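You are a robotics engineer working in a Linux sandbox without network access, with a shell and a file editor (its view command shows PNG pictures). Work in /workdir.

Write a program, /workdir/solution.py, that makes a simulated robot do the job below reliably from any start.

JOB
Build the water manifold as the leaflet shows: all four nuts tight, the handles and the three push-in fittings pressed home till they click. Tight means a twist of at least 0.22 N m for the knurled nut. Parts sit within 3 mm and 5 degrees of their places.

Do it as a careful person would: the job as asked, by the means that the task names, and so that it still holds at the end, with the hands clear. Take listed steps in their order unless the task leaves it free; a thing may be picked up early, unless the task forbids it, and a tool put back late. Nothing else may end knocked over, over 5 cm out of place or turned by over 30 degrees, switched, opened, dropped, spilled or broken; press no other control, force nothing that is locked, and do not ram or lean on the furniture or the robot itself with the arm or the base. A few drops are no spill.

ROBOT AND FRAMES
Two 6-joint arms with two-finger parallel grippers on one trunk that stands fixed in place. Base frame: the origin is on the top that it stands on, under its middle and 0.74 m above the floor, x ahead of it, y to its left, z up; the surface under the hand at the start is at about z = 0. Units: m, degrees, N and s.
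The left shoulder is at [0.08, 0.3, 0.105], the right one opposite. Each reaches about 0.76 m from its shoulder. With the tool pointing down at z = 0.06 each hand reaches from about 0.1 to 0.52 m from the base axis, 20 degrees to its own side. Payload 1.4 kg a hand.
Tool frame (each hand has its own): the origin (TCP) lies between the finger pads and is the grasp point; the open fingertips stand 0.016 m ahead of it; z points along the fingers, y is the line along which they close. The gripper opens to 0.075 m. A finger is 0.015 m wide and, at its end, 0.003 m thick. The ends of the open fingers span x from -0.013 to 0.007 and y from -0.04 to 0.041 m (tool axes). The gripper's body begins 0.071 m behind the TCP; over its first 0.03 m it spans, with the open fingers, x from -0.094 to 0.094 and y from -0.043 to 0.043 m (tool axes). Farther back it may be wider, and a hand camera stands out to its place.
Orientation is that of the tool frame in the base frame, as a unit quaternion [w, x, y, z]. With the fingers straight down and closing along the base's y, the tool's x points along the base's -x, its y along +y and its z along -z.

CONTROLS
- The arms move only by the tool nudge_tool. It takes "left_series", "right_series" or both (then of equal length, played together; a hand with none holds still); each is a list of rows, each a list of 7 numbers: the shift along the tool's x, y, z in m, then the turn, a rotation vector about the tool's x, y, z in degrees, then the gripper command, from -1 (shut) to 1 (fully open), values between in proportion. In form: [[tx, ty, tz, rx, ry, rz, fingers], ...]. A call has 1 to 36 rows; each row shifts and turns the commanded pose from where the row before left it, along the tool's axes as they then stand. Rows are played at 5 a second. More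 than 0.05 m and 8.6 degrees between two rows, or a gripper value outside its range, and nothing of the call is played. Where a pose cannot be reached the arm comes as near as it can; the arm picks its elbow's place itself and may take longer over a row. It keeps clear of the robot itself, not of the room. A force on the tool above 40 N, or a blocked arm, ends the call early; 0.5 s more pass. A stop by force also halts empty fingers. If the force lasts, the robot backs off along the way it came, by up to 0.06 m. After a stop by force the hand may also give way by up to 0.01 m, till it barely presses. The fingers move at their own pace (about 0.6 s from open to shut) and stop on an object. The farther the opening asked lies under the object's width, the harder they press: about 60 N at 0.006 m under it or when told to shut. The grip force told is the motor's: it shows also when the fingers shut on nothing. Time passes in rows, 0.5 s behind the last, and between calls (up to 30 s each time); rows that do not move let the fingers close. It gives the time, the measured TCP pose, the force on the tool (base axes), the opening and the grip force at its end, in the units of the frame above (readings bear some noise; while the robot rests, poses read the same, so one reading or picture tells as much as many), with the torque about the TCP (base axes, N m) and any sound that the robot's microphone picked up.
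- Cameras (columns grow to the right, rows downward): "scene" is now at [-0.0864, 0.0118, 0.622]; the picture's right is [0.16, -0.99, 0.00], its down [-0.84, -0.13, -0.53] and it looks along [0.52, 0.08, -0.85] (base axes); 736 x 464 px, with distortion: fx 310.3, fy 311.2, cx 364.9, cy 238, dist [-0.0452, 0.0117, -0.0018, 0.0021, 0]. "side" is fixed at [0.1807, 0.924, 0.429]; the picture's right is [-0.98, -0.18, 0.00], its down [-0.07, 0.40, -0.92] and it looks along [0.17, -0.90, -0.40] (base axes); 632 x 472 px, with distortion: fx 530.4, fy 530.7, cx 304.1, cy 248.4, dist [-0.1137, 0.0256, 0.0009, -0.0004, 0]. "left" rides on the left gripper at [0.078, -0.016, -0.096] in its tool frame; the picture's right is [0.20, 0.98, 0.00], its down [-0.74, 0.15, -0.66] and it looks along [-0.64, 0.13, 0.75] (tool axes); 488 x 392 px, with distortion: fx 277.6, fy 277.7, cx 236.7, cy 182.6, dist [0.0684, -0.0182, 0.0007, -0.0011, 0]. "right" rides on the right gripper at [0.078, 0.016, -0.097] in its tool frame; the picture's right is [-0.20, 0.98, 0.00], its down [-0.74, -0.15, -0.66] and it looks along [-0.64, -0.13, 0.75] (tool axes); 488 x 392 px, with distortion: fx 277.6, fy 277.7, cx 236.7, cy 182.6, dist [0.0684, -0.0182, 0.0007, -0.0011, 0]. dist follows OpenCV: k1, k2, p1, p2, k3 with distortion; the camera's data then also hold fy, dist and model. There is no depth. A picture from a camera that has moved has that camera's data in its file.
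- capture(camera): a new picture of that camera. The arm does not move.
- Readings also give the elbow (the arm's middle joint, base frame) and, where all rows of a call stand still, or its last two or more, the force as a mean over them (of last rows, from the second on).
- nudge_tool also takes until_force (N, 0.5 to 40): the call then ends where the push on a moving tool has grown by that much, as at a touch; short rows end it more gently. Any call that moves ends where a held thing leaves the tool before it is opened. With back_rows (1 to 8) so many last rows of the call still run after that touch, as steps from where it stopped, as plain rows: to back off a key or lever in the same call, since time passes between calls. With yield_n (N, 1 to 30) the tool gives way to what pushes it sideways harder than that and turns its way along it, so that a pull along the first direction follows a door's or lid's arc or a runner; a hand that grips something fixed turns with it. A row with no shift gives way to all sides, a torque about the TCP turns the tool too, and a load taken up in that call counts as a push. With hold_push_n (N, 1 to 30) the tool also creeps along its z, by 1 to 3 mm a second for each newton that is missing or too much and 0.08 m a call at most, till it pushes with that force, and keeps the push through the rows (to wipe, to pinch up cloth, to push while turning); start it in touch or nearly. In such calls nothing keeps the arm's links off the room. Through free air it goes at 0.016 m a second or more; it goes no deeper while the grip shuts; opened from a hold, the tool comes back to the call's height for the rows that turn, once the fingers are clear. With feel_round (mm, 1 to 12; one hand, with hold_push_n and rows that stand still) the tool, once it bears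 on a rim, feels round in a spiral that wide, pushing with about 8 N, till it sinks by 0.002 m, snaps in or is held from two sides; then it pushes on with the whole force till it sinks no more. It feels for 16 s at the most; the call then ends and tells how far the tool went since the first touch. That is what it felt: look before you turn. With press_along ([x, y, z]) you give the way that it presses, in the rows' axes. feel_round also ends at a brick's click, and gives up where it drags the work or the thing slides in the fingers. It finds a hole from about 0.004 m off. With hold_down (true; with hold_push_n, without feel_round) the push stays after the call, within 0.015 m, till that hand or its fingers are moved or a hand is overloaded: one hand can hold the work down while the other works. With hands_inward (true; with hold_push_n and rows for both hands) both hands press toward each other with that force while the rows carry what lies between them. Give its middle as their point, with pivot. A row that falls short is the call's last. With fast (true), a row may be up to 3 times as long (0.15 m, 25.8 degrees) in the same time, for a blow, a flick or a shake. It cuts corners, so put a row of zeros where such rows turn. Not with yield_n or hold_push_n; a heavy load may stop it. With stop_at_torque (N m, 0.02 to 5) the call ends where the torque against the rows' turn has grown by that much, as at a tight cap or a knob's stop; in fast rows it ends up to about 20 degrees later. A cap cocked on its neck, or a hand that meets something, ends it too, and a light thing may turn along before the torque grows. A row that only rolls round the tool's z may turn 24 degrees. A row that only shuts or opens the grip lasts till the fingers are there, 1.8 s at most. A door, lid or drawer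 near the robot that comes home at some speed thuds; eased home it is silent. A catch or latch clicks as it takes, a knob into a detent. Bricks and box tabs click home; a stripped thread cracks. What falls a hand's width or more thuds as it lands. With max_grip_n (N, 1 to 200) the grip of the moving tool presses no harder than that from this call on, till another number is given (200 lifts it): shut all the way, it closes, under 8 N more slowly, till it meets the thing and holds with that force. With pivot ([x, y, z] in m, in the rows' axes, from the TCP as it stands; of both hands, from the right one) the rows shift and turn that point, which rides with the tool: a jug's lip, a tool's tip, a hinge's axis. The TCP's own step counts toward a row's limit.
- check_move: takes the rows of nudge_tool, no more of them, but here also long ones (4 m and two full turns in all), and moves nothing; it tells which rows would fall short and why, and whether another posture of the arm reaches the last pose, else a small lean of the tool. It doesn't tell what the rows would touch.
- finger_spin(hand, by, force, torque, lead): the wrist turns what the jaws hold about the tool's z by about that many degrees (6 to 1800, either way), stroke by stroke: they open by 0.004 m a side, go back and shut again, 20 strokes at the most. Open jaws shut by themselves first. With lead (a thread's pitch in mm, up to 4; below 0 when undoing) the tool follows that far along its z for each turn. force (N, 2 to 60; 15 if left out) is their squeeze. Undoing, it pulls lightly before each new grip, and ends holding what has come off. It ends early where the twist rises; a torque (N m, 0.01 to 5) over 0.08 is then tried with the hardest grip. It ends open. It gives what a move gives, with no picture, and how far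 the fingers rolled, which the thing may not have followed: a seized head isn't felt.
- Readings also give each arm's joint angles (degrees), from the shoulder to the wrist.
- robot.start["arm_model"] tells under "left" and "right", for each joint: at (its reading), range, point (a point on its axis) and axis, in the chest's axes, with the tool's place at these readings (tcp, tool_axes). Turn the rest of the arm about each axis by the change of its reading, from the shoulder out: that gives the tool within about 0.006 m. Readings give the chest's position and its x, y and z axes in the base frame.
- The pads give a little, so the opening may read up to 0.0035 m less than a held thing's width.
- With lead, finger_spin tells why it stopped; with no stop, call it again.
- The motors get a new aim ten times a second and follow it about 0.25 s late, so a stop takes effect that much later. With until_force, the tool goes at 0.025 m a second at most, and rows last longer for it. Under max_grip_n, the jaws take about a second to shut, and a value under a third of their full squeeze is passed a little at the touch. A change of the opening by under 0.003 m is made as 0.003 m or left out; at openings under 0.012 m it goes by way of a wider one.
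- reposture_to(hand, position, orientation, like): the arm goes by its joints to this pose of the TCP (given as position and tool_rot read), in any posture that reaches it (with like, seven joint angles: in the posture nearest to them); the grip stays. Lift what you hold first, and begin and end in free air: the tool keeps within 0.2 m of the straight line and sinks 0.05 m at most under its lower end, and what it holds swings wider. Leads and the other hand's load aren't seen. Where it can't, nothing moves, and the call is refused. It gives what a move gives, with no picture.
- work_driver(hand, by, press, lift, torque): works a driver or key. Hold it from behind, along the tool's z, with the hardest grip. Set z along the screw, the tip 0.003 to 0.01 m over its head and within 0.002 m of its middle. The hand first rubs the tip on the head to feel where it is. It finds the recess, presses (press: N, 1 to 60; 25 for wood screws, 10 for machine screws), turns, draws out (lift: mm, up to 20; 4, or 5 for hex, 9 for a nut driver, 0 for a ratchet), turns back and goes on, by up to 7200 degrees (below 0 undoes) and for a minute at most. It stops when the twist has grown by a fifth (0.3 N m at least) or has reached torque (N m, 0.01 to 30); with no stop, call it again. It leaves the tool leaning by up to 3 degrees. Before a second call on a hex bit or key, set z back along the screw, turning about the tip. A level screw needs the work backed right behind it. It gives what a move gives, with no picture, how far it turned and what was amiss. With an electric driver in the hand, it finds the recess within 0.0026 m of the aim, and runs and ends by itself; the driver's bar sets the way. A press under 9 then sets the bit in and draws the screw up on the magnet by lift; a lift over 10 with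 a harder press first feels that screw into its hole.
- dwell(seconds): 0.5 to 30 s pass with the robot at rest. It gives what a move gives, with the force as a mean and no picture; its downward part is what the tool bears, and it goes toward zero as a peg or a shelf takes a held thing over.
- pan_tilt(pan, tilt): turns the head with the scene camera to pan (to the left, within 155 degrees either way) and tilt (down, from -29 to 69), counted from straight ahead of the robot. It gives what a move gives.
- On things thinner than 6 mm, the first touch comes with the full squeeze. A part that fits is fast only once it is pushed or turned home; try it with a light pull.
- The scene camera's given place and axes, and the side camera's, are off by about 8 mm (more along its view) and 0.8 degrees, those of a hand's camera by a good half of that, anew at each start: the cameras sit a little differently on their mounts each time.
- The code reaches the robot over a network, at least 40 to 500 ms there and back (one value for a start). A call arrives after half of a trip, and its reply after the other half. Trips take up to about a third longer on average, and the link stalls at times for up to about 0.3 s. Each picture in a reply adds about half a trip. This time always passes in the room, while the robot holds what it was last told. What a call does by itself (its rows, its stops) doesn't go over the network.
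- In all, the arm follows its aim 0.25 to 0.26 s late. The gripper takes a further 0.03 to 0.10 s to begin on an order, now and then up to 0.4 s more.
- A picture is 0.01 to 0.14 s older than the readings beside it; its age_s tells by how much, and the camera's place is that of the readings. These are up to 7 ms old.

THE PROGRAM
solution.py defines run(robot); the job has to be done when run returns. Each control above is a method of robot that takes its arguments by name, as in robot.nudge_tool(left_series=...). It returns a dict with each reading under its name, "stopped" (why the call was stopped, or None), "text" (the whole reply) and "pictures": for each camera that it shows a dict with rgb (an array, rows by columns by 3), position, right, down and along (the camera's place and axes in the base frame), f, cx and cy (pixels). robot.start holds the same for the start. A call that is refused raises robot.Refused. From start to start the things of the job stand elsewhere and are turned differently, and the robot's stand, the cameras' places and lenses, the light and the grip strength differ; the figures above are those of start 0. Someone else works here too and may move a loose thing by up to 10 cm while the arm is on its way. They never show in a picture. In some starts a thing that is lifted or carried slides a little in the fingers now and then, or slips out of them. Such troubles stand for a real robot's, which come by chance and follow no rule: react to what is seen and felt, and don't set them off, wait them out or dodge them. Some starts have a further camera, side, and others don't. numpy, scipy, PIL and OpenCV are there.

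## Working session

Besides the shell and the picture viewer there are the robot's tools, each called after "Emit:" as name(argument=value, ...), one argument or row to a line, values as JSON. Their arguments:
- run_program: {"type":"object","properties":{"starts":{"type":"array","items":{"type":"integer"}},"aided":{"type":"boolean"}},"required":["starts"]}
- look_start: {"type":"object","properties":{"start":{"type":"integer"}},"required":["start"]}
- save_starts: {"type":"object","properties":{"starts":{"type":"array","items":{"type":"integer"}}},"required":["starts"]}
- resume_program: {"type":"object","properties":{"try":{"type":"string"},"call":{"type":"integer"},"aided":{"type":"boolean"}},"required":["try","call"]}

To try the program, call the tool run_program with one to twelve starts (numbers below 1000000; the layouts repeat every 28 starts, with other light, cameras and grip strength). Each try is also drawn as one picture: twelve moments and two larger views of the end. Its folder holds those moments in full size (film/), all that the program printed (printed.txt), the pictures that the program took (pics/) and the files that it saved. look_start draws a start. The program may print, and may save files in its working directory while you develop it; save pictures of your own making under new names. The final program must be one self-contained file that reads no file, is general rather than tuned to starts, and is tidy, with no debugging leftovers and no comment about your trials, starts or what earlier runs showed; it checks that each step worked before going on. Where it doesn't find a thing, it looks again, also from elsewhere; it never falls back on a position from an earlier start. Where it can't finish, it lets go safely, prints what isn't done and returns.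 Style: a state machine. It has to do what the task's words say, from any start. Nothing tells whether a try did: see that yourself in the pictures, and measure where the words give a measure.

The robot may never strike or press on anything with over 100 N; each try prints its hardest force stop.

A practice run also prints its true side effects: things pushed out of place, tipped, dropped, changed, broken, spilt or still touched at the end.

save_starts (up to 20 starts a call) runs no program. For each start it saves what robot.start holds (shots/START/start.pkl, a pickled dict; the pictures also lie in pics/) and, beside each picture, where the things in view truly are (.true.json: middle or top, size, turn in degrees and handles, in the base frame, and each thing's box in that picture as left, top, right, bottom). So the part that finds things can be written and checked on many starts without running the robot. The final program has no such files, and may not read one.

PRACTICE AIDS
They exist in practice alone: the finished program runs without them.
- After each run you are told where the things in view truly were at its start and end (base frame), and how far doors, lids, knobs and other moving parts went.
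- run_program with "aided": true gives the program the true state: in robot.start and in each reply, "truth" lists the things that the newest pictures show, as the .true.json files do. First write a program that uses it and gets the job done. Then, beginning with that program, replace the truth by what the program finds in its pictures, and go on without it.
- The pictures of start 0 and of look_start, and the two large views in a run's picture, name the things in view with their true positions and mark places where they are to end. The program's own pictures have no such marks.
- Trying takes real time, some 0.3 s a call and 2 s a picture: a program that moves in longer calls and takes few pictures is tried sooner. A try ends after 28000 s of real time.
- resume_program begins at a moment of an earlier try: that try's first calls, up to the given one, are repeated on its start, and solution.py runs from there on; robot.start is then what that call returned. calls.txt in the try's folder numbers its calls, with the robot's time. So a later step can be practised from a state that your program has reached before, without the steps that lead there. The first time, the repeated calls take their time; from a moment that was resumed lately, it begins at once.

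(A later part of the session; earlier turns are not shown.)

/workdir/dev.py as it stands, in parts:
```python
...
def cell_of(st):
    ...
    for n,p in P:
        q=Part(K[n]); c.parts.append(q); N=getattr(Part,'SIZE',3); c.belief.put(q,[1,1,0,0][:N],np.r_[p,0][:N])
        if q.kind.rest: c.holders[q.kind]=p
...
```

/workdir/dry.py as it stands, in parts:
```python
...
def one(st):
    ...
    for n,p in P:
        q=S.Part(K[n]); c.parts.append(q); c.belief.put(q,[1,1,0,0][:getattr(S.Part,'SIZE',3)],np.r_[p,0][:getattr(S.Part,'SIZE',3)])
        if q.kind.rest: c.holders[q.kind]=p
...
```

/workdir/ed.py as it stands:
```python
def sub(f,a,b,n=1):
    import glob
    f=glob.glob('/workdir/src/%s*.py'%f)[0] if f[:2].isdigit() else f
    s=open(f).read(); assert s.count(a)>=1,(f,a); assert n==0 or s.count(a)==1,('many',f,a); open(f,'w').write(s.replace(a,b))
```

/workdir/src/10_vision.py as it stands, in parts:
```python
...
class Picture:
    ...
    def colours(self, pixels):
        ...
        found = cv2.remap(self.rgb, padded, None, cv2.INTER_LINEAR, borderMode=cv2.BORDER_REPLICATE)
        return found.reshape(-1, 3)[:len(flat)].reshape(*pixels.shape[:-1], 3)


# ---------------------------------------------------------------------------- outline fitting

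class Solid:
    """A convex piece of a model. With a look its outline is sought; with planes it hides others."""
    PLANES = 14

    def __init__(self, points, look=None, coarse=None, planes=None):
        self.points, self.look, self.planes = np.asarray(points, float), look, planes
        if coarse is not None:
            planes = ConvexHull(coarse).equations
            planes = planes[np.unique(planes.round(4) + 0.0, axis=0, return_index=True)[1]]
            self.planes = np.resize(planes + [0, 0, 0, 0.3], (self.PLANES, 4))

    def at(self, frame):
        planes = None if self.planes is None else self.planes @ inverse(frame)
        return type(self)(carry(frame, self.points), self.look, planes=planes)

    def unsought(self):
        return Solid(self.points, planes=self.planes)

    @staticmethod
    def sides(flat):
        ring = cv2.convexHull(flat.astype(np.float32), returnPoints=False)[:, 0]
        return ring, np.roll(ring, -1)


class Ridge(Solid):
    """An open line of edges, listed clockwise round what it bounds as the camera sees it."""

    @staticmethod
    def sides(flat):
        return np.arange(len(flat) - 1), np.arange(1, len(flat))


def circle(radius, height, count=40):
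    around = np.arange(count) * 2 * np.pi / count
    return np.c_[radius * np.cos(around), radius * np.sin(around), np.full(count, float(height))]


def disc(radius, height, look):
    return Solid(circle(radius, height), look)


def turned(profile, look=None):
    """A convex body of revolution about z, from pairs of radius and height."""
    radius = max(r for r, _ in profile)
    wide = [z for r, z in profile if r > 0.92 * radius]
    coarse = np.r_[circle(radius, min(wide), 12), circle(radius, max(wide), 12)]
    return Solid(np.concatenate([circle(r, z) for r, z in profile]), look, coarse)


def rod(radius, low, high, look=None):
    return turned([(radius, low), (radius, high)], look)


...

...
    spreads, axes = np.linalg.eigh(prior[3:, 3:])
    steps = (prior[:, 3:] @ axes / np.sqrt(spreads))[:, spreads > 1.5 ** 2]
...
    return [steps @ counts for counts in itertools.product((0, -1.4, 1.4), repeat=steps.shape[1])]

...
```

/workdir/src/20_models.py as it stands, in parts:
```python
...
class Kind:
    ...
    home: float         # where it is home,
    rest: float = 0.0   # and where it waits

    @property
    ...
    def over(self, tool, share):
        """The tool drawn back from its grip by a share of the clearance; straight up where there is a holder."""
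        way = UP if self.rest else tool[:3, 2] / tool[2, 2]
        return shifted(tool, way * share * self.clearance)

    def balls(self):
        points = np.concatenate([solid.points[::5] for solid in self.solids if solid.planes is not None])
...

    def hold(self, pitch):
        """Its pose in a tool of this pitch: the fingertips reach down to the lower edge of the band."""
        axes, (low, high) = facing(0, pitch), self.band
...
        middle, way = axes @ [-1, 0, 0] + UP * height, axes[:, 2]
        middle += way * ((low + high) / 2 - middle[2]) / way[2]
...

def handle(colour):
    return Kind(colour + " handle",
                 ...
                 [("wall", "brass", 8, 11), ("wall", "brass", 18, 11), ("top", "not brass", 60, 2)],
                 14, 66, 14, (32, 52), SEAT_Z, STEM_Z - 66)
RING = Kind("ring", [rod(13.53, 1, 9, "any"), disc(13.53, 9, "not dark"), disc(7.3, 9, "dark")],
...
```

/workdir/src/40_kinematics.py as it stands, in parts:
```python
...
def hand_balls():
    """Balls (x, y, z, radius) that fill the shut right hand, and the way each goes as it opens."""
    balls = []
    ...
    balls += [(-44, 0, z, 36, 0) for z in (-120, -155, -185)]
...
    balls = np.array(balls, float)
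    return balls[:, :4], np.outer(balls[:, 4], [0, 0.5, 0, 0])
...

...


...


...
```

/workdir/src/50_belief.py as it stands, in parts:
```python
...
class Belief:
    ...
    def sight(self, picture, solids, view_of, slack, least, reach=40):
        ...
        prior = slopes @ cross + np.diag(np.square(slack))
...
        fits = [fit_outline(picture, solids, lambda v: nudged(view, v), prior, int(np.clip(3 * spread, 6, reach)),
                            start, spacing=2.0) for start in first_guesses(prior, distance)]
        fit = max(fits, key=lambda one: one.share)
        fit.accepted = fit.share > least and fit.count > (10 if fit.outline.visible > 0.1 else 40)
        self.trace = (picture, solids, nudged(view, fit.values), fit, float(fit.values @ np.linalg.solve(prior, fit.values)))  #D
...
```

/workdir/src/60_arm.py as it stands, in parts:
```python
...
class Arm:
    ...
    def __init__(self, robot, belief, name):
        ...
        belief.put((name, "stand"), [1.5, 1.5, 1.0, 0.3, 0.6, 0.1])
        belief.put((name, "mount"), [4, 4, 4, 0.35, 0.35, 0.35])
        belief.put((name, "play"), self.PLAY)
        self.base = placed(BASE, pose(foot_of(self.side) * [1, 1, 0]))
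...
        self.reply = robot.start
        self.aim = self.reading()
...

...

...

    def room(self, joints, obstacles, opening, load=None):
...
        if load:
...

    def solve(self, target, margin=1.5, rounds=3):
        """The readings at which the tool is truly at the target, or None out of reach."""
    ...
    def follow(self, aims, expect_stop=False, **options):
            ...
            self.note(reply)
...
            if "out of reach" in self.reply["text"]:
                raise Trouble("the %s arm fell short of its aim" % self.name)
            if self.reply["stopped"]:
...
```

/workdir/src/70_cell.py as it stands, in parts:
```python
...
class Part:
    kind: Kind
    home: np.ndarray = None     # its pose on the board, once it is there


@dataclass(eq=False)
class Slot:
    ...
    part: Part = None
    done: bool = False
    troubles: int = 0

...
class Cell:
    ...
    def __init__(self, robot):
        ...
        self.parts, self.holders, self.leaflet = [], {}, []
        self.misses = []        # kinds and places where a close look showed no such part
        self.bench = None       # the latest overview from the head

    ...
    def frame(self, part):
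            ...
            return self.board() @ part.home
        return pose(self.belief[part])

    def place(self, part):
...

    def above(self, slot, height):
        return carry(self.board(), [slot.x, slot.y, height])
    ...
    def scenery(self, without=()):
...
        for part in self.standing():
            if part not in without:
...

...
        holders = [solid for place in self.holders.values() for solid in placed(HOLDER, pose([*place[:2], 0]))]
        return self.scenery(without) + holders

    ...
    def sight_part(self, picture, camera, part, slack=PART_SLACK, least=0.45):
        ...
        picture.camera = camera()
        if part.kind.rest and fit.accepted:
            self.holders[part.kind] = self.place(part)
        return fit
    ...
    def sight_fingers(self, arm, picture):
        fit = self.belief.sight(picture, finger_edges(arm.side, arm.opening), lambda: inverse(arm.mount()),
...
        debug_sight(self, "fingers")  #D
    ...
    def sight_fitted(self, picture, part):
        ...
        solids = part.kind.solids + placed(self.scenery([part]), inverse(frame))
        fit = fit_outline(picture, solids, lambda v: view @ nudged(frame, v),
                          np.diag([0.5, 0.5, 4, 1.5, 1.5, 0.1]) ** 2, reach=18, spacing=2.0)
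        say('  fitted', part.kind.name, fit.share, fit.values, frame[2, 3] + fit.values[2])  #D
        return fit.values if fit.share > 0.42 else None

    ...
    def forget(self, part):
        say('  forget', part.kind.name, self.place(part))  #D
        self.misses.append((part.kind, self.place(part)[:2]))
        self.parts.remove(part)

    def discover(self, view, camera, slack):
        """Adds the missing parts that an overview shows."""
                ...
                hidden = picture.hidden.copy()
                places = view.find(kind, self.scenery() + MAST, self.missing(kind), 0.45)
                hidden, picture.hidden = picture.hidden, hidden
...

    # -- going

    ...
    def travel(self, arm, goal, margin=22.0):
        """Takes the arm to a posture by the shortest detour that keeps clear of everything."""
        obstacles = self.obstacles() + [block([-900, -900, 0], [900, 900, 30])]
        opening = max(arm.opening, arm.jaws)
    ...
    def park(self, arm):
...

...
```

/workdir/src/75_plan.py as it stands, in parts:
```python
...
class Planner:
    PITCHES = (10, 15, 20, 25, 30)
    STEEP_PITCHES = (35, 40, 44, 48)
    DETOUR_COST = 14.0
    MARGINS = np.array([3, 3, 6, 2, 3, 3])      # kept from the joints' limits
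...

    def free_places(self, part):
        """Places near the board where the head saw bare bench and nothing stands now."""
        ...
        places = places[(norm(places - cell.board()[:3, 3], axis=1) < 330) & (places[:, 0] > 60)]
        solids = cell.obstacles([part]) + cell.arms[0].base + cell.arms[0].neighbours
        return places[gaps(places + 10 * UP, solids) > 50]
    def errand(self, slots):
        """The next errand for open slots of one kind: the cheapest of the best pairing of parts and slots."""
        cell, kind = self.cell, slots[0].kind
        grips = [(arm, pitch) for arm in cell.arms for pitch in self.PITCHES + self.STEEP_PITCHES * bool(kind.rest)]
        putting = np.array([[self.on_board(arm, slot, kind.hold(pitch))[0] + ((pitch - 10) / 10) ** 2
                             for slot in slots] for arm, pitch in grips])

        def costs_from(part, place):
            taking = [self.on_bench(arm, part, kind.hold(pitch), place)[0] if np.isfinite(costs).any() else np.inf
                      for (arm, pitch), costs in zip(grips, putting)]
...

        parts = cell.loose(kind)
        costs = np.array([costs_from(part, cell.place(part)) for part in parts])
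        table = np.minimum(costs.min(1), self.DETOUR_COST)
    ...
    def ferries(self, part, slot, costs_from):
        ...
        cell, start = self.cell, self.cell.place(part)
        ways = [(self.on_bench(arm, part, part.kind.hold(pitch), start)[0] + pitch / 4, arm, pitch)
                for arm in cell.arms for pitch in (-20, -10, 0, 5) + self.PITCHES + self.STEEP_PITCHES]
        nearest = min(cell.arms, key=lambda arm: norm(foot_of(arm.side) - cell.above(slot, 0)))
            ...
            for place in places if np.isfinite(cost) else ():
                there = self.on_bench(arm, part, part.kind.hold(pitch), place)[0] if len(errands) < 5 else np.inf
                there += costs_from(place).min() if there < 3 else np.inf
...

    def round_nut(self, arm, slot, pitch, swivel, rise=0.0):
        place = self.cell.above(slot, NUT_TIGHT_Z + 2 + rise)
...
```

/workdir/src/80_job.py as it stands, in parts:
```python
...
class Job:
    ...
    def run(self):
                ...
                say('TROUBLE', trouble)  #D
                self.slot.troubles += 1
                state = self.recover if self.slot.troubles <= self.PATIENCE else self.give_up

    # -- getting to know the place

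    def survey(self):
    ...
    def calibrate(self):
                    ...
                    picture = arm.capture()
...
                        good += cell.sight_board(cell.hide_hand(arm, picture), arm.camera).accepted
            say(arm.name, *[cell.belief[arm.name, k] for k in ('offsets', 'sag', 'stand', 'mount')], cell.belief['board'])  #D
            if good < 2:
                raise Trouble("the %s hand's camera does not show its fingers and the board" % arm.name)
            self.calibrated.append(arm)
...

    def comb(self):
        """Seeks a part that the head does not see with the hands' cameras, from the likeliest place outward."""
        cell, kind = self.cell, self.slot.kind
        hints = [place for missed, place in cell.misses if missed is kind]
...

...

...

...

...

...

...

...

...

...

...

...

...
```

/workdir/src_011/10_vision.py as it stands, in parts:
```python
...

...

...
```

```bash
cd /workdir && cp -r src src_011 && cat > t.py <<'EOF'
from ed import sub
# A: finger fit
sub('10','''def first_guesses(prior):
    """Starting points for fitting a pose, spread over the turns that are too uncertain for a single fit."""
    spreads, axes = np.linalg.eigh(prior[3:, 3:])
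    steps = (prior[:, 3:] @ axes / np.sqrt(spreads))[:, spreads > 1.5 ** 2]
''','''def first_guesses(prior, distance):
    """Starting points for fitting a pose, spread over the turns or the depth where these are too uncertain."""
    spreads, axes = np.linalg.eigh(prior[3:, 3:])
    steps = (prior[:, 3:] @ axes / np.sqrt(spreads))[:, spreads > 1.5 ** 2]
    if not steps.size and prior[2, 2] > (0.02 * distance) ** 2:
        return [prior[:, 2] / np.sqrt(prior[2, 2]) * count for count in (0, -1, 1, -2, 2, -3, 3)]
''')
sub('50','''        spread = picture.focal[0] * np.sqrt(np.linalg.eigvalsh(prior[:3, :3])[-1]) / norm(view[:3, 3])
''','''        distance = norm(view[:3, 3])
        spread = picture.focal[0] * np.sqrt(np.linalg.eigvalsh(prior[:3, :3])[-1]) / distance
''')
sub('50','first_guesses(prior)','first_guesses(prior, distance)')
sub('50','fit.count > 10 and fit.outline.visible > 0.1','fit.count > (10 if fit.outline.visible > 0.1 else 40)')
sub('60','[3, 3, 3, 0.35, 0.35, 0.35]','[4, 4, 4, 0.35, 0.35, 0.35]')
sub('70','(0.3, 0.3, 0.3, 0.1, 0.1, 0.1), 0.3, 24)','(0.3, 0.3, 0.3, 0.1, 0.1, 0.1), 0.62)')
sub('80','''                    cell.sight_fingers(arm, picture)
                    good += cell.sight_board(cell.hide_hand(arm, picture), arm.camera).accepted
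''','''                    if cell.sight_fingers(arm, picture).accepted:
                        good += cell.sight_board(cell.hide_hand(arm, picture), arm.camera).accepted
''')
sub('80','''camera does not show the board"''','''camera does not show its fingers and the board"''')
# B: body
sub('40','''    balls += [(86, y, -106, 18, 0) for y in (-16, 16)] + [(x, 0, -116, 14, 0) for x in (10, 35, 60)]
''','''    balls += [(87, 19, -109, 17, 0)] + [(x, x / 5, -116, 14, 0) for x in (10, 35, 60)]
''')
sub('40','"""Balls (x, y, z, radius) that fill the shut hand,','"""Balls (x, y, z, radius) that fill the shut right hand,')
sub('40','''BASE = [rod(48, 0, 150), block([-42, -105, 0], [42, 105, 20])]
MAST = [rod(48, 0, 62), rod(38, 62, 108), rod(21, 0, 480).at(pose([6, 0, 80], ry(-18)))]
''','''def ball_gap(balls, solids):
    return float((gaps(balls[:, :3], solids) - balls[:, 3]).min())


def line_gap(balls, start, end):
    way = end - start
    along = np.clip((balls[:, :3] - start) @ way / (way @ way), 0, 1)
    return float((norm(balls[:, :3] - start - np.outer(along, way), axis=1) - balls[:, 3]).min())


# The robot's fixed parts, with the berth that its controller keeps from them.
BASE = [rod(51, 0, 150), block([-46, -114, 0], [46, 114, 50])]
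MAST = [rod(58, 0, 62), rod(40, 62, 108), rod(26, 0, 480).at(pose([6, 0, 80], ry(-20)))]
PARKED = np.array([-90.0, -2, 89, 79, 90, 0])
''')
sub('60','''        self.base = placed(BASE, pose(foot_of(self.side) * [1, 1, 0]))
''','''        self.base = placed(BASE, pose(foot_of(self.side) * [1, 1, 0]))
        self.neighbours = MAST + placed(BASE + [rod(58, 80, 420)], pose(foot_of(-self.side) * [1, 1, 0]))
        self.shyness = 0.0          # a wider berth from the robot itself, after the controller has asked for one
''')
a=open('src/60_arm.py').read(); i=a.index('    def room('); j=a.index('    def solve(')
open('src/60_arm.py','w').write(a[:i]+'''    def hand_balls(self, opening):
        return (HAND_BALLS + opening * HAND_SPREAD) * [1, self.side, 1, 1]

    def own_room(self, joints, opening):
        """How far the hand stays from the robot itself, while the other arm is parked."""
        frames = chain(self.side, joints)
        hand = carry_balls(frames[-1], self.hand_balls(opening))
        return min(ball_gap(np.r_[hand, limb_balls(frames)], self.neighbours), ball_gap(hand, self.base),
                   line_gap(hand, frames[1][:3, 3], frames[2][:3, 3]) - 48,
                   line_gap(hand, *carry(frames[1], [[0, -31, 0], [0, 31, 0]])) - 26) - self.shyness

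    def room(self, joints, obstacles, opening, load=None):
        """How far the arm, the hand and a part held in it stay from the obstacles, the bench and the robot."""
        tool = self.tool(joints)
        hand = carry_balls(tool, self.hand_balls(opening))
        balls = np.r_[hand, limb_balls(chain(self.side, joints))]
        if load:
            balls = np.r_[balls, carry_balls(tool @ self.hold(), load.kind.balls())]
        behind_tips = hand[HAND_BALLS[:, 2] < -30]
        return min(ball_gap(balls, obstacles), self.own_room(joints, opening),
                   (behind_tips[:, 2] - behind_tips[:, 3]).min() - 8)

'''+a[j:])
sub('60','''            if "out of reach" in self.reply["text"]:
                raise''','''            if "would meet" in self.reply["text"]:
                self.shyness += np.clip(self.own_room(self.joints, self.opening) + 3, 3, 12)
            if "out of reach" in self.reply["text"]:
                raise''')
sub('70','''        solids = MAST + self.leaflet + (placed(BOARD, self.board()) if "board" in self.belief.blocks else [])
''','''        solids = self.leaflet + (placed(BOARD, self.board()) if "board" in self.belief.blocks else [])
''')
sub('70','''    def obstacles(self, arm, without=()):
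        """What an arm has to keep clear of while the other one is parked."""
        other = pose(foot_of(-arm.side) * [1, 1, 0])
''','''    def obstacles(self, without=()):
''')
sub('70',' + holders + placed(BASE + [rod(60, 0, 420)], other)',' + holders')
sub('70','self.obstacles(arm)','self.obstacles()')
sub('70','view.find(kind, self.scenery(),','view.find(kind, self.scenery() + MAST,')
sub('70','''        parked = joints_for(arm.side, pose([60, -550 * arm.side, 200], facing(-90 * arm.side, 15)))
        if np.abs(arm.joints - parked).max() > 3:
            self.travel(arm, parked)''','''        if np.abs(arm.joints - PARKED).max() > 3:
            self.travel(arm, PARKED)''')
sub('75','obstacles(arm, ','obstacles(',0); sub('75','obstacles(arm)','obstacles()')
sub('75','cell.obstacles(cell.arms[0], [part]) + cell.arms[0].base','cell.obstacles([part]) + cell.arms[0].base + cell.arms[0].neighbours')
sub('75','for pitch in (0, 5) + self.PITCHES','for pitch in (-20, -10, 0, 5) + self.PITCHES')
sub('20','''        height = low - (axes @ [5, 0, 16])[2]
''','''        height = low - min(axes[2] @ [5, 0, 16], axes[2] @ [-7, 0, 15])
''')
sub('80','''        arm.jaws = WIDEST
        cell.go(arm, self.grasp_pose(1))''','''        arm.jaws = part.kind.width + 16
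        cell.go(arm, self.grasp_pose(1))''')
sub('80','''        arm.jaws = part.kind.width + 16
        arm.settle(self.grasp_pose(1), 0.7)''','''        arm.settle(self.grasp_pose(1), 0.7)''')
EOF
python3 t.py && ./build.sh && cat > t.py <<'EOF'
from dev import *
import types
for s,c in ((13,19),(13,9),(17,9),(0,9)):
    run=f'runs/011_start{s}'; L=runlog(run)
    while L['log'][c-1][0]!='capture': c+=1
    p=runpic(run,L,c); cell=Cell(types.SimpleNamespace(start=L['log'][c-2][2])); arm=[a for a in cell.arms if a.name==p.name][0]
    arm.nominal_mount=inverse(arm.reading())@p.given
    f=cell.sight_fingers(arm,p); print(s,c,f.share,f.values,cell.belief[arm.name,'mount'])
print(chain(1,PARKED)[-1][:3,3])
EOF
python3 t.py; python3 dry.py 2 7 12 26 19 13
```

```text
13 19 0.8640226587522986 [ 3.022 -1.326 11.766  0.222 -0.338 -0.191] [ 7.644 -2.178 -9.391 -0.299 -0.272 -0.069]
13 9 0.8784568644623982 [ 2.213  6.998 -6.19  -0.387 -0.056 -0.095] [ 0.119 -2.379  8.707 -0.019  0.377  0.034]
17 10 0.9065463116686837 [-4.806  2.695 -8.795  0.009 -0.328 -0.226] [-2.815  4.768  8.359 -0.363  0.07  -0.045]
0 10 0.8627225422025526 [-0.218 -1.252  9.655 -0.097 -0.028 -0.17 ] [ 5.117 -0.913 -8.193 -0.101  0.111  0.102]
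[  60.    -567.714  197.758]
2: t1359 n413 p117 cpu29 lack[] r10 r10 r10 r20 r10 r10 r10 r25(8) r10 r10 r15 r25(10) r15 r25 r10 r30(6) l15 r15 r20 right0110-110
7: t1499 n434 p115 cpu35 lack[] r10 l10 l10 r10 l10 r10 r15 l15(6) r10 l10 l15 r10 r10 r10 l-20F r10 l10 r10 r10 right0110-110 left0110-110
12: t1370 n430 p123 cpu29 lack[] r10 r10 r20 r30(6) r10 r10 r10 r25(7) r10 r10 r20 r20 r35F r10 r44F r10 r10 r15 r15 r10 r25 right0110-110
26: t1062 n337 p90 cpu25 lack[] r10 r10 r10 r15 r10 r10 r30(9) r-20F r10 r10 r10 r10 r25(9) r30 right0110-110
), choose: no arm can bring a red handle to its place
red handle (hot pipe, right), choose: no arm can bring a red handle to its place
Not done: red handle (hot pipe, right), blue handle (cold pipe, left), blue handle (cold pipe, right), vent (h
19: t1580 n461 p123 cpu39 lack[] r10 r10 l10 l15 r10 r10 r10 l10 r10 l10 l15 r10 r25 r-20F r10 l10 l-20F r10 l10 r10 r10 right0110-110 left0110-110
13: t1467 n432 p117 cpu33 lack[] r10 l10 r10 l10 r10 r10 r10 l15 l10 l15 r10 r10 r10 r10 l10 l20 l10 r10 r10 right0110-110 left0110-110
```

```bash
cd /workdir && cat > t.py <<'EOF'
from dev import *
for st in (26,12,2):
  c=cell_of(st); P=Planner(c)
  for p in c.parts:
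    if p.kind in (RED,BLUE):
        pl=c.place(p); print(st,p.kind.name,pl,[round(norm(pl[:2]-foot_of(a.side)[:2])) for a in c.arms])
        if norm(pl[:2]-foot_of(1)[:2])>600:
          for a in c.arms:
            for pitch in (30,35,38,40,42,44,46,48,50):
                T=pose(pl,rz(a.heading(pl)))@inverse(p.kind.hold(pitch)); q=a.solve(T,-50,2)
                if q is not None and a.side==1: print('   ',a.name,pitch,q.round(),round(a.room(q,c.obstacles([p]),54),1),P.on_bench(a,p,p.kind.hold(pitch),pl))
EOF
python3 t.py
```

```text
26 blue handle [89. 17.  0.] [284, 318]
26 blue handle [-47. 156.   0.] [179, 468]
26 red handle [ 633. -375.    0.] [885, 578]
26 red handle [ 726. -325.    0.] [913, 666]
    right 30 [-2. 75. 14. 60. 90.  0.] -0.4 (inf, None)
    right 35 [-2. 75. 14. 55. 90.  0.] 12.5 (inf, None)
    right 38 [-2. 76. 14. 52. 90. -0.] 15.5 (inf, None)
    right 40 [-2. 76. 14. 49. 90. -0.] 17.0 (inf, None)
    right 42 [-2. 76. 14. 47. 90. -0.] 14.1 (inf, None)
    right 44 [-2. 75. 18. 43. 90.  0.] 11.0 (inf, None)
    right 46 [-2. 67. 34. 32. 90.  0.] 5.8 (np.float64(4.254705942030616), -2.1497331475183046)
    right 48 [-2. 63. 43. 25. 90.  0.] 0.7 (inf, None)
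    right 50 [-2. 60. 49. 19. 90. -0.] -4.5 (inf, None)
12 blue handle [99. 53.  0.] [250, 355]
12 blue handle [  9. 150.   0.] [158, 453]
12 red handle [ 659. -229.    0.] [799, 603]
    right 30 [ 7. 70. 19. 59. 90.  0.] 21.0 (inf, None)
    right 35 [ 7. 57. 48. 39. 90. -0.] 18.1 (0.8176960480892179, -5.240220152532063)
    right 38 [ 7. 53. 57. 32. 90.  0.] 16.3 (1.6507922211753776, -5.240220152532063)
    right 40 [ 7. 51. 62. 27. 90. -0.] 11.3 (1.8173733987928469, -5.240220152532063)
    right 42 [ 7. 49. 66. 22. 90.  0.] 6.3 (3.6376273403972963, 54.75977984746794)
    right 44 [ 7. 47. 70. 18. 90. -0.] 1.3 (3.3958569040012985, 54.75977984746794)
    right 46 [ 7. 46. 74. 13. 90.  0.] -3.9 (np.float64(4.83707249448225), 54.75977984746794)
    right 48 [ 7. 44. 77.  9. 90.  0.] -9.0 (inf, None)
    right 50 [ 7. 43. 81.  5. 90. -0.] -14.2 (inf, None)
12 red handle [ 705. -322.    0.] [896, 645]
    right 30 [-2. 74. 14. 61. 90. -0.] -8.4 (inf, None)
    right 35 [-2. 75. 14. 56. 90. -0.] -2.9 (inf, None)
    right 38 [-2. 75. 14. 52. 90. -0.] -9.2 (inf, None)
    right 40 [-2. 68. 28. 43. 90. -0.] -12.2 (inf, None)
    right 42 [-2. 63. 39. 35. 90.  0.] -11.1 (5.22928027201478, 10.046482683618603)
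    right 44 [-2. 60. 46. 29. 90. -0.] -10.1 (np.float64(1.8636416078228324), -25.953517316381397)
    right 46 [-2. 57. 52. 23. 90. -0.] -14.9 (np.float64(4.464877637808068), -25.953517316381397)
    right 48 [-2. 55. 57. 18. 90. -0.] -15.3 (inf, None)
    right 50 [-2. 54. 62. 13. 90. -0.] -11.8 (inf, None)
2 blue handle [ 33. 111.   0.] [191, 412]
2 blue handle [-50. 140.   0.] [194, 454]
2 red handle [ 616. -232.    0.] [770, 560]
2 red handle [ 579. -291.    0.] [787, 519]
```

```bash
cd /workdir && cat > t.py <<'EOF'
from ed import sub
def cut(f,a,b,new):
    import glob
    f=glob.glob('/workdir/src/%s*.py'%f)[0]; s=open(f).read(); i=s.index(a); j=s.index(b,i); open(f,'w').write(s[:i]+new+s[j:])
sub('60','.min() - 8)','.min() - 6)')
sub('75','(35, 40, 44, 48)','(35, 40, 43, 46, 48)')
# ---- models
sub('20','''    rest: float = 0.0   # and where it waits
''','''    rest: float = 0.0   # and where it waits in a holder
    lean: float = 90.0  # the tilt of its axis when it lies on its side
''')
cut('20','    def hold(self, pitch):','def handle(colour)','''    def resting(self, place, axes):
        """Its pose when it is turned so and touches the level of the place."""
        return pose(place - UP * (self.balls()[:, :3] @ axes[2]).min(), axes)

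    def hold(self, pitch):
        """Its pose in a tool of this pitch to its axis: the fingertips reach down to the lower edge of the band."""
        axes, (low, high) = facing(0, pitch), self.band
        tips = np.array([[5, 0, 16], [7, 0, 13], [-7, 0, 15], [-22, 0, -3]])
        height = low - (tips @ axes[2]).min()
        depth = (height - axes[2, 0] - (low + high) / 2) / max(-axes[2, 2], 0.5)
        middle = axes @ [-1, 0, np.clip(depth, 5, 13 if abs(pitch) < 38 else 5)]
        return inverse(pose([-middle[0], 0, height], axes))


''')
sub('20','SEAT_Z, STEM_Z - 66)','SEAT_Z, STEM_Z - 66, lean=83)')
# ---- find
sub('30','''def on_bench(values):''','''def tumbled(values):
    """A pose from x, y, z, and the heading and the tilt of its z axis."""
    return pose(values[:3], rz(values[3]) @ ry(values[4]))


def on_bench(values):''')
sub('30','''    def find(self, kind, scenery, most, least):''','''    def in_the_open(self, place, level, kind, scenery):
        """Whether a part could be at the place, and be seen there."""
        foot, top = np.array([[[*place, level + 12]], [[*place, level + kind.rest + kind.height + 25]]])
        return gaps(foot, scenery)[0] > min(kind.radius / 2, 10) and not covered(top, self.picture.camera[:3, 3], scenery)[0]

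    def find(self, kind, scenery, most, least):''')
cut('30','''            foot, top = np.array([[[*place, 5]]''','''                rated.append(rate(place''','''            if len(rated) < most + 10 and self.in_the_open(place, 0, kind, scenery):
''')
sub('30','''        return found


def tumbled''','''        return found

    def find_stray(self, kind, scenery, least):
        """The pose of a part that stands or lies on the bench or on the board's deck, or None."""
        view, best = inverse(self.picture.camera), None
        _, look, height, _ = kind.cues[0]
        attitudes = [(0, 0)] + [(heading, kind.lean) for heading in range(0, 360, 20) if kind.height > kind.radius]
        for level in (0, DECK):
            score = cv2.GaussianBlur(self.layer(look, level + min(kind.radius, kind.height)), (0, 0), 6 / self.cell)
            places = [place for place, _ in self.peaks(score, 0.4, 16, 60) if self.in_the_open(place, level, kind, scenery)
                      and (not level or gaps(np.array([[*place, level - 5]]), scenery)[0] < 0)]
            for place, (heading, tilt) in itertools.product(places[:8], attitudes):
                axes = rz(heading) @ ry(tilt)
                guess = np.r_[kind.resting(np.r_[place - height * axes[:2, 2], level], axes)[:3, 3], heading, tilt]
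                fit = fit_outline(self.picture, kind.solids, lambda v: view @ tumbled(guess + v),
                                  np.diag([6, 6, 1.5, 9, 3] if tilt else [6, 6, 0.5, 0.1, 0.1]) ** 2, 10, spacing=2)
                share = fit.share * ramp(fit.outline.visible, 0.25, 0.5) * (0.92 if tilt else 1)
                self.scores.append((kind.name, share, guess + fit.values))  #D
                if share > least:
                    best, least = tumbled(guess + fit.values), share
        return best


def tumbled''')
# ---- cell
sub('70','''    home: np.ndarray = None     # its pose on the board, once it is there
''','''    home: np.ndarray = None     # its pose on the board, once it is there
    fallen: bool = False
''')
sub('70','''        self.misses = []        # kinds and places where a close look showed no such part
''','''        self.last_seen = {}     # for a kind, where one of it went missing
        self.mirages = []       # kinds and places where a close look showed no such part
''')
sub('70','        return pose(self.belief[part])\n','        return tumbled(self.belief[part])\n')
sub('70','''    def above(self, slot, height):''','''    def put(self, part, frame, spread):
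        """Notes that a part is loose, at about this pose."""
        axis = frame[:3, 2]
        part.home, part.fallen = None, bool(axis[2] < 0.75)
        if part not in self.parts:
            self.parts.append(part)
        if part.fallen:
            self.belief.put(part, [spread, spread, 2, 6, 3], [*frame[:3, 3], bearing(axis), angle_between(axis, UP)])
        else:
            raised = frame[2, 3] > 12 or bool(part.kind.rest)
            self.belief.put(part, [spread, spread, 2 * raised, 0, 0], [*frame[:2, 3], frame[2, 3] * raised, 0, 0])

    def above(self, slot, height):''')
sub('70','''        if part.kind.rest and fit.accepted:
''','''        if part.kind.rest and fit.accepted and not part.fallen and self.place(part)[2] < DECK:
''')
sub('70','''        self.misses.append((part.kind, self.place(part)[:2]))
''','''        self.last_seen[part.kind] = self.place(part)[:2]
''')
cut('70','    def discover(self','    # -- going','''    def hide_known(self, picture):
        picture.hide(placed(BOARD[1:], self.board()), 2)
        for part in self.standing():
            picture.hide(placed(part.kind.solids, self.frame(part)), 1)

    def no_places(self, kind):
        """Solids in which no part of the kind can be, among them places that have twice been found empty."""
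        places = [place for other, place in self.mirages if other is kind]
        twice = [a for a, b in itertools.combinations(places, 2) if norm(a - b) < 15]
        return self.scenery() + MAST + [rod(8, -10, 40).at(pose(place)) for place in twice]

    def admit(self, kind, frame, picture, camera, slack):
        part = Part(kind)
        self.put(part, frame, 12)
        self.sight_part(picture, camera, part, slack, 0.3)
        say('  found', kind.name, self.belief[part])  #D

    def discover(self, view, camera, slack):
        """Adds the missing parts that an overview shows standing on the bench."""
        picture = view.picture
        self.hide_known(picture)
        picture.hide(placed(BOARD[:1], self.board()), 1)
        for kind in KINDS:
            if self.missing(kind) > 0:
                hidden = picture.hidden.copy()
                places = view.find(kind, self.no_places(kind), self.missing(kind), 0.45)
                hidden, picture.hidden = picture.hidden, hidden
                for place in places:
                    self.admit(kind, pose([*place, kind.rest]), picture, camera, slack)
                picture.hidden = hidden

    def discover_near(self, arm, picture, place, stray=None):
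        """Adds the missing parts that a hand's picture shows; one of the stray kind may also have fallen."""
        view = Overview(picture, place[:2] - 170, place[:2] + 170, 2.0)
        if stray and self.missing(stray) > 0:
            self.hide_known(picture)
            frame = view.find_stray(stray, self.no_places(stray), 0.55)
            if frame is not None:
                self.admit(stray, frame, picture, arm.camera, self.PART_SLACK)
        self.discover(view, arm.camera, self.PART_SLACK)

''')
cut('70','        fit = fit_outline(picture, solids, lambda v: view @ nudged(frame, v),',"        say('  fitted'",'''        rises = np.arange(0, part.kind.entry - part.home[2, 3] + 6, 8)
        fits = [fit_outline(picture, solids, lambda v: view @ nudged(frame, v + [0, 0, rise, 0, 0, 0]),
                            np.diag([0.5, 0.5, 4, 1.5, 1.5, 0.1]) ** 2, reach=18, spacing=2.0) for rise in rises]
        fit, rise = max(zip(fits, rises), key=lambda one: one[0].share - 0.1 * bool(one[1]))
        fit.values[2] += rise
''')
sub('70','if fit.share > 0.42 else','if fit.share > 0.42 + 0.1 * bool(rise) else')
# ---- planner
cut('75','    @staticmethod\n    def stance','    def free_places','''    @staticmethod
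    def swivels(arm, place):
        """The headings that a hand can take at a place, each with its cost."""
        return [(1.5 * abs(swivel / 90) ** 1.5, arm.heading(place) + swivel)
                for swivel in sorted(range(-108, 109, 12), key=abs)]

    def stance(self, arm, yaws, poses_for, opening, obstacles):
        """What it costs at best to take the tool through the poses for one of the yaws, and that yaw."""
        best = (np.inf, None)
        for cost, yaw in yaws:
            if cost >= best[0]:
                break
            room = np.inf
            for tool in poses_for(yaw):
                joints = arm.solve(tool, self.MARGINS, 1) if room > 2 else None
                room = 0 if joints is None else min(room, arm.room(joints, obstacles, opening))
            if room > 2:
                best = min(best, (cost + 60 / room ** 1.5, yaw), key=lambda one: one[0])
        return best

    def on_bench(self, arm, part, hold, frame):
        """The stance for a part at this pose; the yaw is about its own axis."""
        yaws = self.swivels(arm, frame[:3, 3]) if frame[2, 2] > 0.75 else [(0, 180 * (hold[0, 2] < 0))]
        return self.stance(arm, yaws, lambda yaw: part.kind.way_in(frame @ pose(axes=rz(yaw)), hold),
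                           part.kind.width + 16, self.cell.obstacles([part]))

    def on_board(self, arm, slot, hold):
        cell, kind = self.cell, slot.kind
        places = [cell.above(slot, height) for height in (kind.entry + 14, kind.home + 3, kind.home + 14)]
        return self.stance(arm, self.swivels(arm, places[0]),
                           lambda yaw: [pose(place, rz(yaw)) @ inverse(hold) for place in places],
                           kind.width + 10, cell.obstacles(cell.stack(slot)))

''')
sub('20','''    def balls(self):''','''    def way_in(self, frame, hold):
        return [self.over(frame @ inverse(hold), share) for share in (1, 0, 0.4)]

    def balls(self):''')
sub('20','way = UP if self.rest else tool[:3, 2] / tool[2, 2]','way = UP if self.rest else tool[:3, 2] / min(tool[2, 2], -0.6)')
sub('75','self.on_bench(arm, part, kind.hold(pitch), place)[0]','self.on_bench(arm, part, kind.hold(pitch), pose(place))[0]')
sub('75','part.kind.hold(pitch), start)[0] + pitch / 4','part.kind.hold(pitch), pose(start))[0] + abs(pitch) / 4')
sub('75','part.kind.hold(pitch), place)[0] if len','part.kind.hold(pitch), pose(place))[0] if len')
sub('75','''        cell, kind = self.cell, slots[0].kind
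''','''        cell, kind = self.cell, slots[0].kind
        parts = cell.loose(kind)
        for part in parts:
            if part.fallen:
                return self.righting(part, slots[0])
''')
sub('75','''        parts = cell.loose(kind)
        costs = np''','''        costs = np''')
sub('75','''    DETOUR_COST''','''    RIGHTING_PITCHES = (56, -44, 50, 62, -39, -50)      # holds of a fallen part with which it can be stood up,
    CROSSWISE_PITCHES = (85, 73, 97, -62, -75, -88, -100)   # and those with which it can only be laid elsewhere
    DETOUR_COST''')
sub('75','''    def round_nut(''','''    def righting(self, part, slot):
        """The errand that picks up a fallen part. One that cannot stand on its own goes straight to its slot."""
        kind, frame, errands = part.kind, self.cell.frame(part), []
        for arm, pitch in itertools.product(self.cell.arms, self.RIGHTING_PITCHES + self.CROSSWISE_PITCHES):
            cost = self.on_bench(arm, part, kind.hold(pitch), frame)[0]
            if np.isfinite(cost) and kind.rest:
                cost += min(self.on_board(arm, slot, kind.hold(pitch))[0], self.DETOUR_COST)
            cost += self.RIGHTING_PITCHES.index(pitch) / 4 if pitch in self.RIGHTING_PITCHES else 6
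            errands.append(Errand(cost, arm, pitch, part, slot, None if kind.rest else frame[:3, 3]))
        best = min(errands, key=lambda errand: errand.cost)
        if not np.isfinite(best.cost):
            raise Trouble("no hand can get at the fallen %s" % kind.name)
        return best

    def resting_pose(self, arm, near):
        """A pose in which the arm can leave its load on the bench: upright, or tilted so little that it falls
        upright, or else on its side where it is handy for standing it up."""
        kind, hold = arm.load.kind, arm.hold()
        way, steady = np.sign(hold[0, 2]), 0.4 * bearing([kind.height / 2, kind.radius])
        places = sorted(self.free_places(arm.load), key=lambda place: norm(place - near))
        obstacles = self.cell.obstacles()
        for tilt in [0, steady / 2, steady][:3 * (not kind.rest)] + [kind.lean]:
            for place in places[:8] + places[8::5]:
                def frame(yaw):
                    return kind.resting(place, rz(yaw) @ ry(way * tilt))

                def poses_for(yaw):
                    again = [kind.hold(self.RIGHTING_PITCHES[int(way < 0)])] * (tilt == kind.lean)
                    return [tool for one in [hold] + again for tool in kind.way_in(frame(yaw), one)]

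                cost, yaw = self.stance(arm, self.swivels(arm, place), poses_for, kind.width + 16, obstacles)
                if cost < 2.8 and arm.room(arm.posture(frame(yaw) @ inverse(hold)), obstacles, kind.width + 16) > 10:
                    return frame(yaw)
        raise Trouble("there is no free place in reach")

    def round_nut(''')
# ---- job
cut('80','    def comb(self):','    def choose(self):','''    def comb(self):
        """Seeks a missing part with the hands' cameras, from the likeliest place outward."""
        cell, kind = self.cell, self.slot.kind
        missing = cell.missing(kind)
        fellows = [cell.belief[part][:2] for part in cell.parts if part.kind is kind] or [cell.board()[:2, 3]]
        hint = np.r_[cell.last_seen.get(kind, fellows[-1]), 0]
        grid = hint + list(itertools.product(range(-560, 561, 140), range(-980, 981, 140), [0]))
        local = carry(inverse(cell.board()), grid)
        grid = grid[(local[:, 0] > -260) & (local[:, 0] < 380) & (np.abs(local[:, 1]) < 580)]
        spots = [(hint, [swivel]) for swivel in (0, 70, -70)]
        spots += [(point, (0, 50, -50)) for point in sorted(grid, key=lambda point: norm(point - hint))[1:]]
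        for point, swivels in spots:
            arms = sorted(cell.arms, key=lambda arm: abs(norm(point - foot_of(arm.side)) - 380) - 80 * (arm is self.arm))
            for arm, swivel in itertools.product(arms, swivels):
                tool = self.planner.viewpoint(arm, point, 270, swivel)
                if tool is not None:
                    self.arm, arm.jaws = arm, WIDEST
                    cell.go(arm, tool)
                    picture = cell.look(arm)
                    cell.sight_board(picture, arm.camera)
                    cell.discover_near(arm, picture, point, kind)
                    break
            if cell.missing(kind) < missing:
                return self.choose
        self.slot.troubles += 2
        raise Trouble("a %s is nowhere in sight" % kind.name)

''')
sub('80','''        self.arm, self.slot = self.errand.arm, self.errand.slot
''','''        self.arm, self.slot = self.errand.arm, self.errand.slot
        self.slot.troubles += 0.25
''')
sub('80','''                self.slot.troubles += 1
                state = self.recover if self.slot.troubles <= self.PATIENCE else self.give_up
''','''                self.slot.troubles += 1
                state = self.recover
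            if state and self.slot.troubles > self.PATIENCE:
                state = self.give_up
''')
sub('70','troubles: int = 0','troubles: float = 0.0')
sub('80','tool = pose(self.cell.place(part), rz(self.yaw)) @','tool = self.cell.frame(part) @ pose(axes=rz(self.yaw)) @')
cut('80','    def part_shows(self):','    def grasp(self):','''    def part_shows(self):
        """Checks the errand's part in the hand's picture, and seeks it nearby if it is not there."""
        cell, arm, part = self.cell, self.arm, self.errand.part
        picture, place = cell.look(arm), cell.place(part)
        if cell.sight_part(picture, arm.camera, part).accepted:
            return True
        cell.forget(part)
        cell.mirages.append((part.kind, place))
        cell.discover_near(arm, picture, place, part.kind)
        return False

    def approach(self):
        cell, arm, part = self.cell, self.arm, self.errand.part
        _, self.yaw = self.planner.on_bench(arm, part, part.kind.hold(self.errand.pitch), cell.frame(part))
        arm.jaws = part.kind.width + 16
        cell.go(arm, self.grasp_pose(1))
        if self.part_shows():
            return self.grasp
        return self.survey if cell.missing(part.kind) > 0 else self.choose

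''')
sub('80','hold = inverse(arm.tool()) @ pose(cell.place(part), rz(self.yaw))','hold = inverse(arm.tool()) @ cell.frame(part) @ pose(axes=rz(self.yaw))')
cut('80','    def inspect(self):','    # -- screwing','''    def inspect(self):
        cell, slot, part = self.cell, self.slot, self.slot.part
        offset = cell.sight_fitted(cell.look_at_board(self.arm), part)
        tru(cell, at=cell.place(slot.part))  #D
        if offset is None:
            slot.part = None
            cell.forget(part)
            return self.comb
        if offset[2] > 4.5 or (slot.kind.clicks and not slot.clicked):
            slot.part = None
            cell.put(part, shifted(cell.frame(part), offset[:3]), 1)
            raise Trouble("the part is not home")
        if slot.kind is NUT:
            return self.reach_nut
        slot.done = True
        return self.choose

    def set_down(self):
        """Leaves the load on a free place of the bench."""
        cell, arm, part = self.cell, self.arm, self.arm.load
        cell.sight_load(arm, arm.capture())
        frame = self.planner.resting_pose(arm, arm.tool()[:3, 3] if self.errand.stopover is None else self.errand.stopover)
        cell.go(arm, part.kind.over(frame @ inverse(arm.hold()), 1))
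        arm.check_load()
        cell.sight_load(arm, arm.capture())
        tool = frame @ inverse(arm.hold())
        arm.settle(shifted(tool, 12 * UP), 0.7)
        arm.glide(shifted(tool, -7 * UP), 2)
        arm.check_load()
        st(arm, 'set down'); tru(cell, arm)  #D
        arm.relax()
        cell.put(part, pose(np.r_[(arm.tool() @ arm.hold())[:2, 3], frame[2, 3]], frame[:3, :3]), 5)
        arm.load = None
        arm.set_jaws(part.kind.width + 16)
        arm.glide(part.kind.over(tool, 1), 5)
        self.part_shows()
        return self.choose

''')
sub('70','''    done: bool = False
''','''    clicked: bool = False
    done: bool = False
''')
sub('80','''    def release(self):
        arm, slot = self.arm, self.slot
        arm.relax()
        slot.part, arm.load = arm.load, None
        slot.part.home = pose([slot.x, slot.y, slot.kind.home])
''','''    def leave_in_slot(self):
        arm, slot = self.arm, self.slot
        slot.part, slot.clicked, arm.load = arm.load, "snap" in arm.sounds, None
        slot.part.home, slot.part.fallen = pose([slot.x, slot.y, slot.kind.home]), False

    def release(self):
        arm, slot = self.arm, self.slot
        arm.relax()
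        self.leave_in_slot()
''')
cut('80','    def recover(self):','    def give_up','''    def recover(self):
        """Gets the hand into free air, and goes to find out anew how things stand."""
        cell, arm, state = self.cell, self.arm, self.survey
        arm.relax()
        arm.follow([arm.aim] * 5, expect_stop=True)
        if arm.load and not arm.holds():
            frame = arm.tool() @ arm.hold()
            if norm((frame[:3, 3] - cell.above(self.slot, 0))[:2]) < 15:
                self.leave_in_slot()
                state = self.revisit
            else:
                cell.put(arm.load, frame, 0)
                cell.forget(arm.load)
                arm.load, state = None, self.comb
        if not arm.load:
            arm.set_jaws(max(arm.jaws, arm.opening + 12))
        arm.withdraw(45)
        return state

''')
sub('dry.py',"c.belief.put(q,[1,1,0,0][:getattr(S.Part,'SIZE',3)],np.r_[p,0][:getattr(S.Part,'SIZE',3)])","c.put(q,S.pose(p),1)")
sub('dev.py',"N=getattr(Part,'SIZE',3); c.belief.put(q,[1,1,0,0][:N],np.r_[p,0][:N])","c.put(q,pose(p),1)")
EOF
python3 t.py && cat >> ed.py <<'EOF'
def cut(f,a,b,new):
    import glob
    f=glob.glob('/workdir/src/%s*.py'%f)[0]; s=open(f).read(); i=s.index(a); j=s.index(b,i); open(f,'w').write(s[:i]+new+s[j:])
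EOF
./build.sh && python3 -c "
from dev import *
for p in (10,56,-44,85,-88): print(p,CARTRIDGE.hold(p)[:3,2],inverse(CARTRIDGE.hold(p))[:3,3])
" && python3 dry.py 26 19 12 7; cat fake.py
```

```text
10 [-0.174  0.    -0.985] [-2.184  0.    48.625]
56 [-0.829  0.    -0.559] [-4.704  0.    45.092]
-44 [ 0.695  0.    -0.719] [ 2.754  0.    47.653]
85 [-0.996  0.    -0.087] [-5.068  0.    40.106]
-88 [ 0.999  0.    -0.035] [ 4.962  0.    53.882]
26: t1071 n344 p92 cpu45 lack[] r10 r10 r10 r15 r10 r10 r30(9) r0F r10 r10 r10 r10 r25(9) r30 right0110-110
), choose: no arm can bring a red handle to its place
red handle (hot pipe, right), choose: no arm can bring a red handle to its place
Not done: red handle (hot pipe, right), blue handle (cold pipe, left), blue handle (cold pipe, right), vent (h
19: t1607 n465 p127 cpu39 lack[] r10 r10 l10 l15 r10 r10 r10 l10 r10 l10 r10 l15 r25 r0F r10 l10 l-10F r10 l10 r10 r10 right0110-110 left0110-110
12: t1370 n430 p127 cpu29 lack[] r10 r10 r20 r30(6) r10 r10 r10 r25(7) r10 r10 r20 r20 r35F r10 r43F r10 r10 r15 r15 r10 r25 right0110-110
7: t1503 n434 p117 cpu34 lack[] r10 l10 l10 r10 l10 r10 r15 l15(6) r10 l10 l15 r10 r10 r10 l-10F r10 l10 r10 r10 right0110-110 left0110-110
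"""replay a logged run offline:  python3 fake.py runs/008_start0  (runs solution.py against the logged replies)"""
import sys,pickle,cv2,glob,os,numpy as np
_F={}
def load_pic(run,i,cam,meta):
    if run not in _F:
        calls=[n+1 for n,l in enumerate(pickle.load(open(run+'/log.pkl','rb'))['log']) if l[0]=='capture']
        fs=sorted(glob.glob(run+'/pics/*.png'),key=lambda f:int(os.path.basename(f).split('_')[0]))
        _F[run]=dict(zip(calls,fs[-len(calls):]))
    assert cam in _F[run][i]
    return dict(meta,rgb=cv2.imread(_F[run][i])[...,::-1].copy())
class Done(BaseException): pass
class Replay:
    class Refused(Exception): pass
    def __init__(s,run,upto=None): d=pickle.load(open(run+'/log.pkl','rb')); s.run=os.path.abspath(run); s.log=d['log'][:upto]; s.start=d['start']; s.i=0
    def __getattr__(s,n):
        def f(**k):
            if s.i>=len(s.log): raise Done('end of log')
            m,_,o=s.log[s.i]; s.i+=1
            if m!=n: raise Done(f'diverged at {s.i}: {n} vs logged {m}')
            return dict(o,pictures={c:load_pic(s.run,s.i,c,p) for c,p in o['pictures'].items()})
        return f
if __name__=='__main__':
    import solution; r=Replay(sys.argv[1],int(sys.argv[2]) if sys.argv[2:] else None); os.chdir('/tmp')
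    try: solution.run(r)
    except Done as e: print(e)
```

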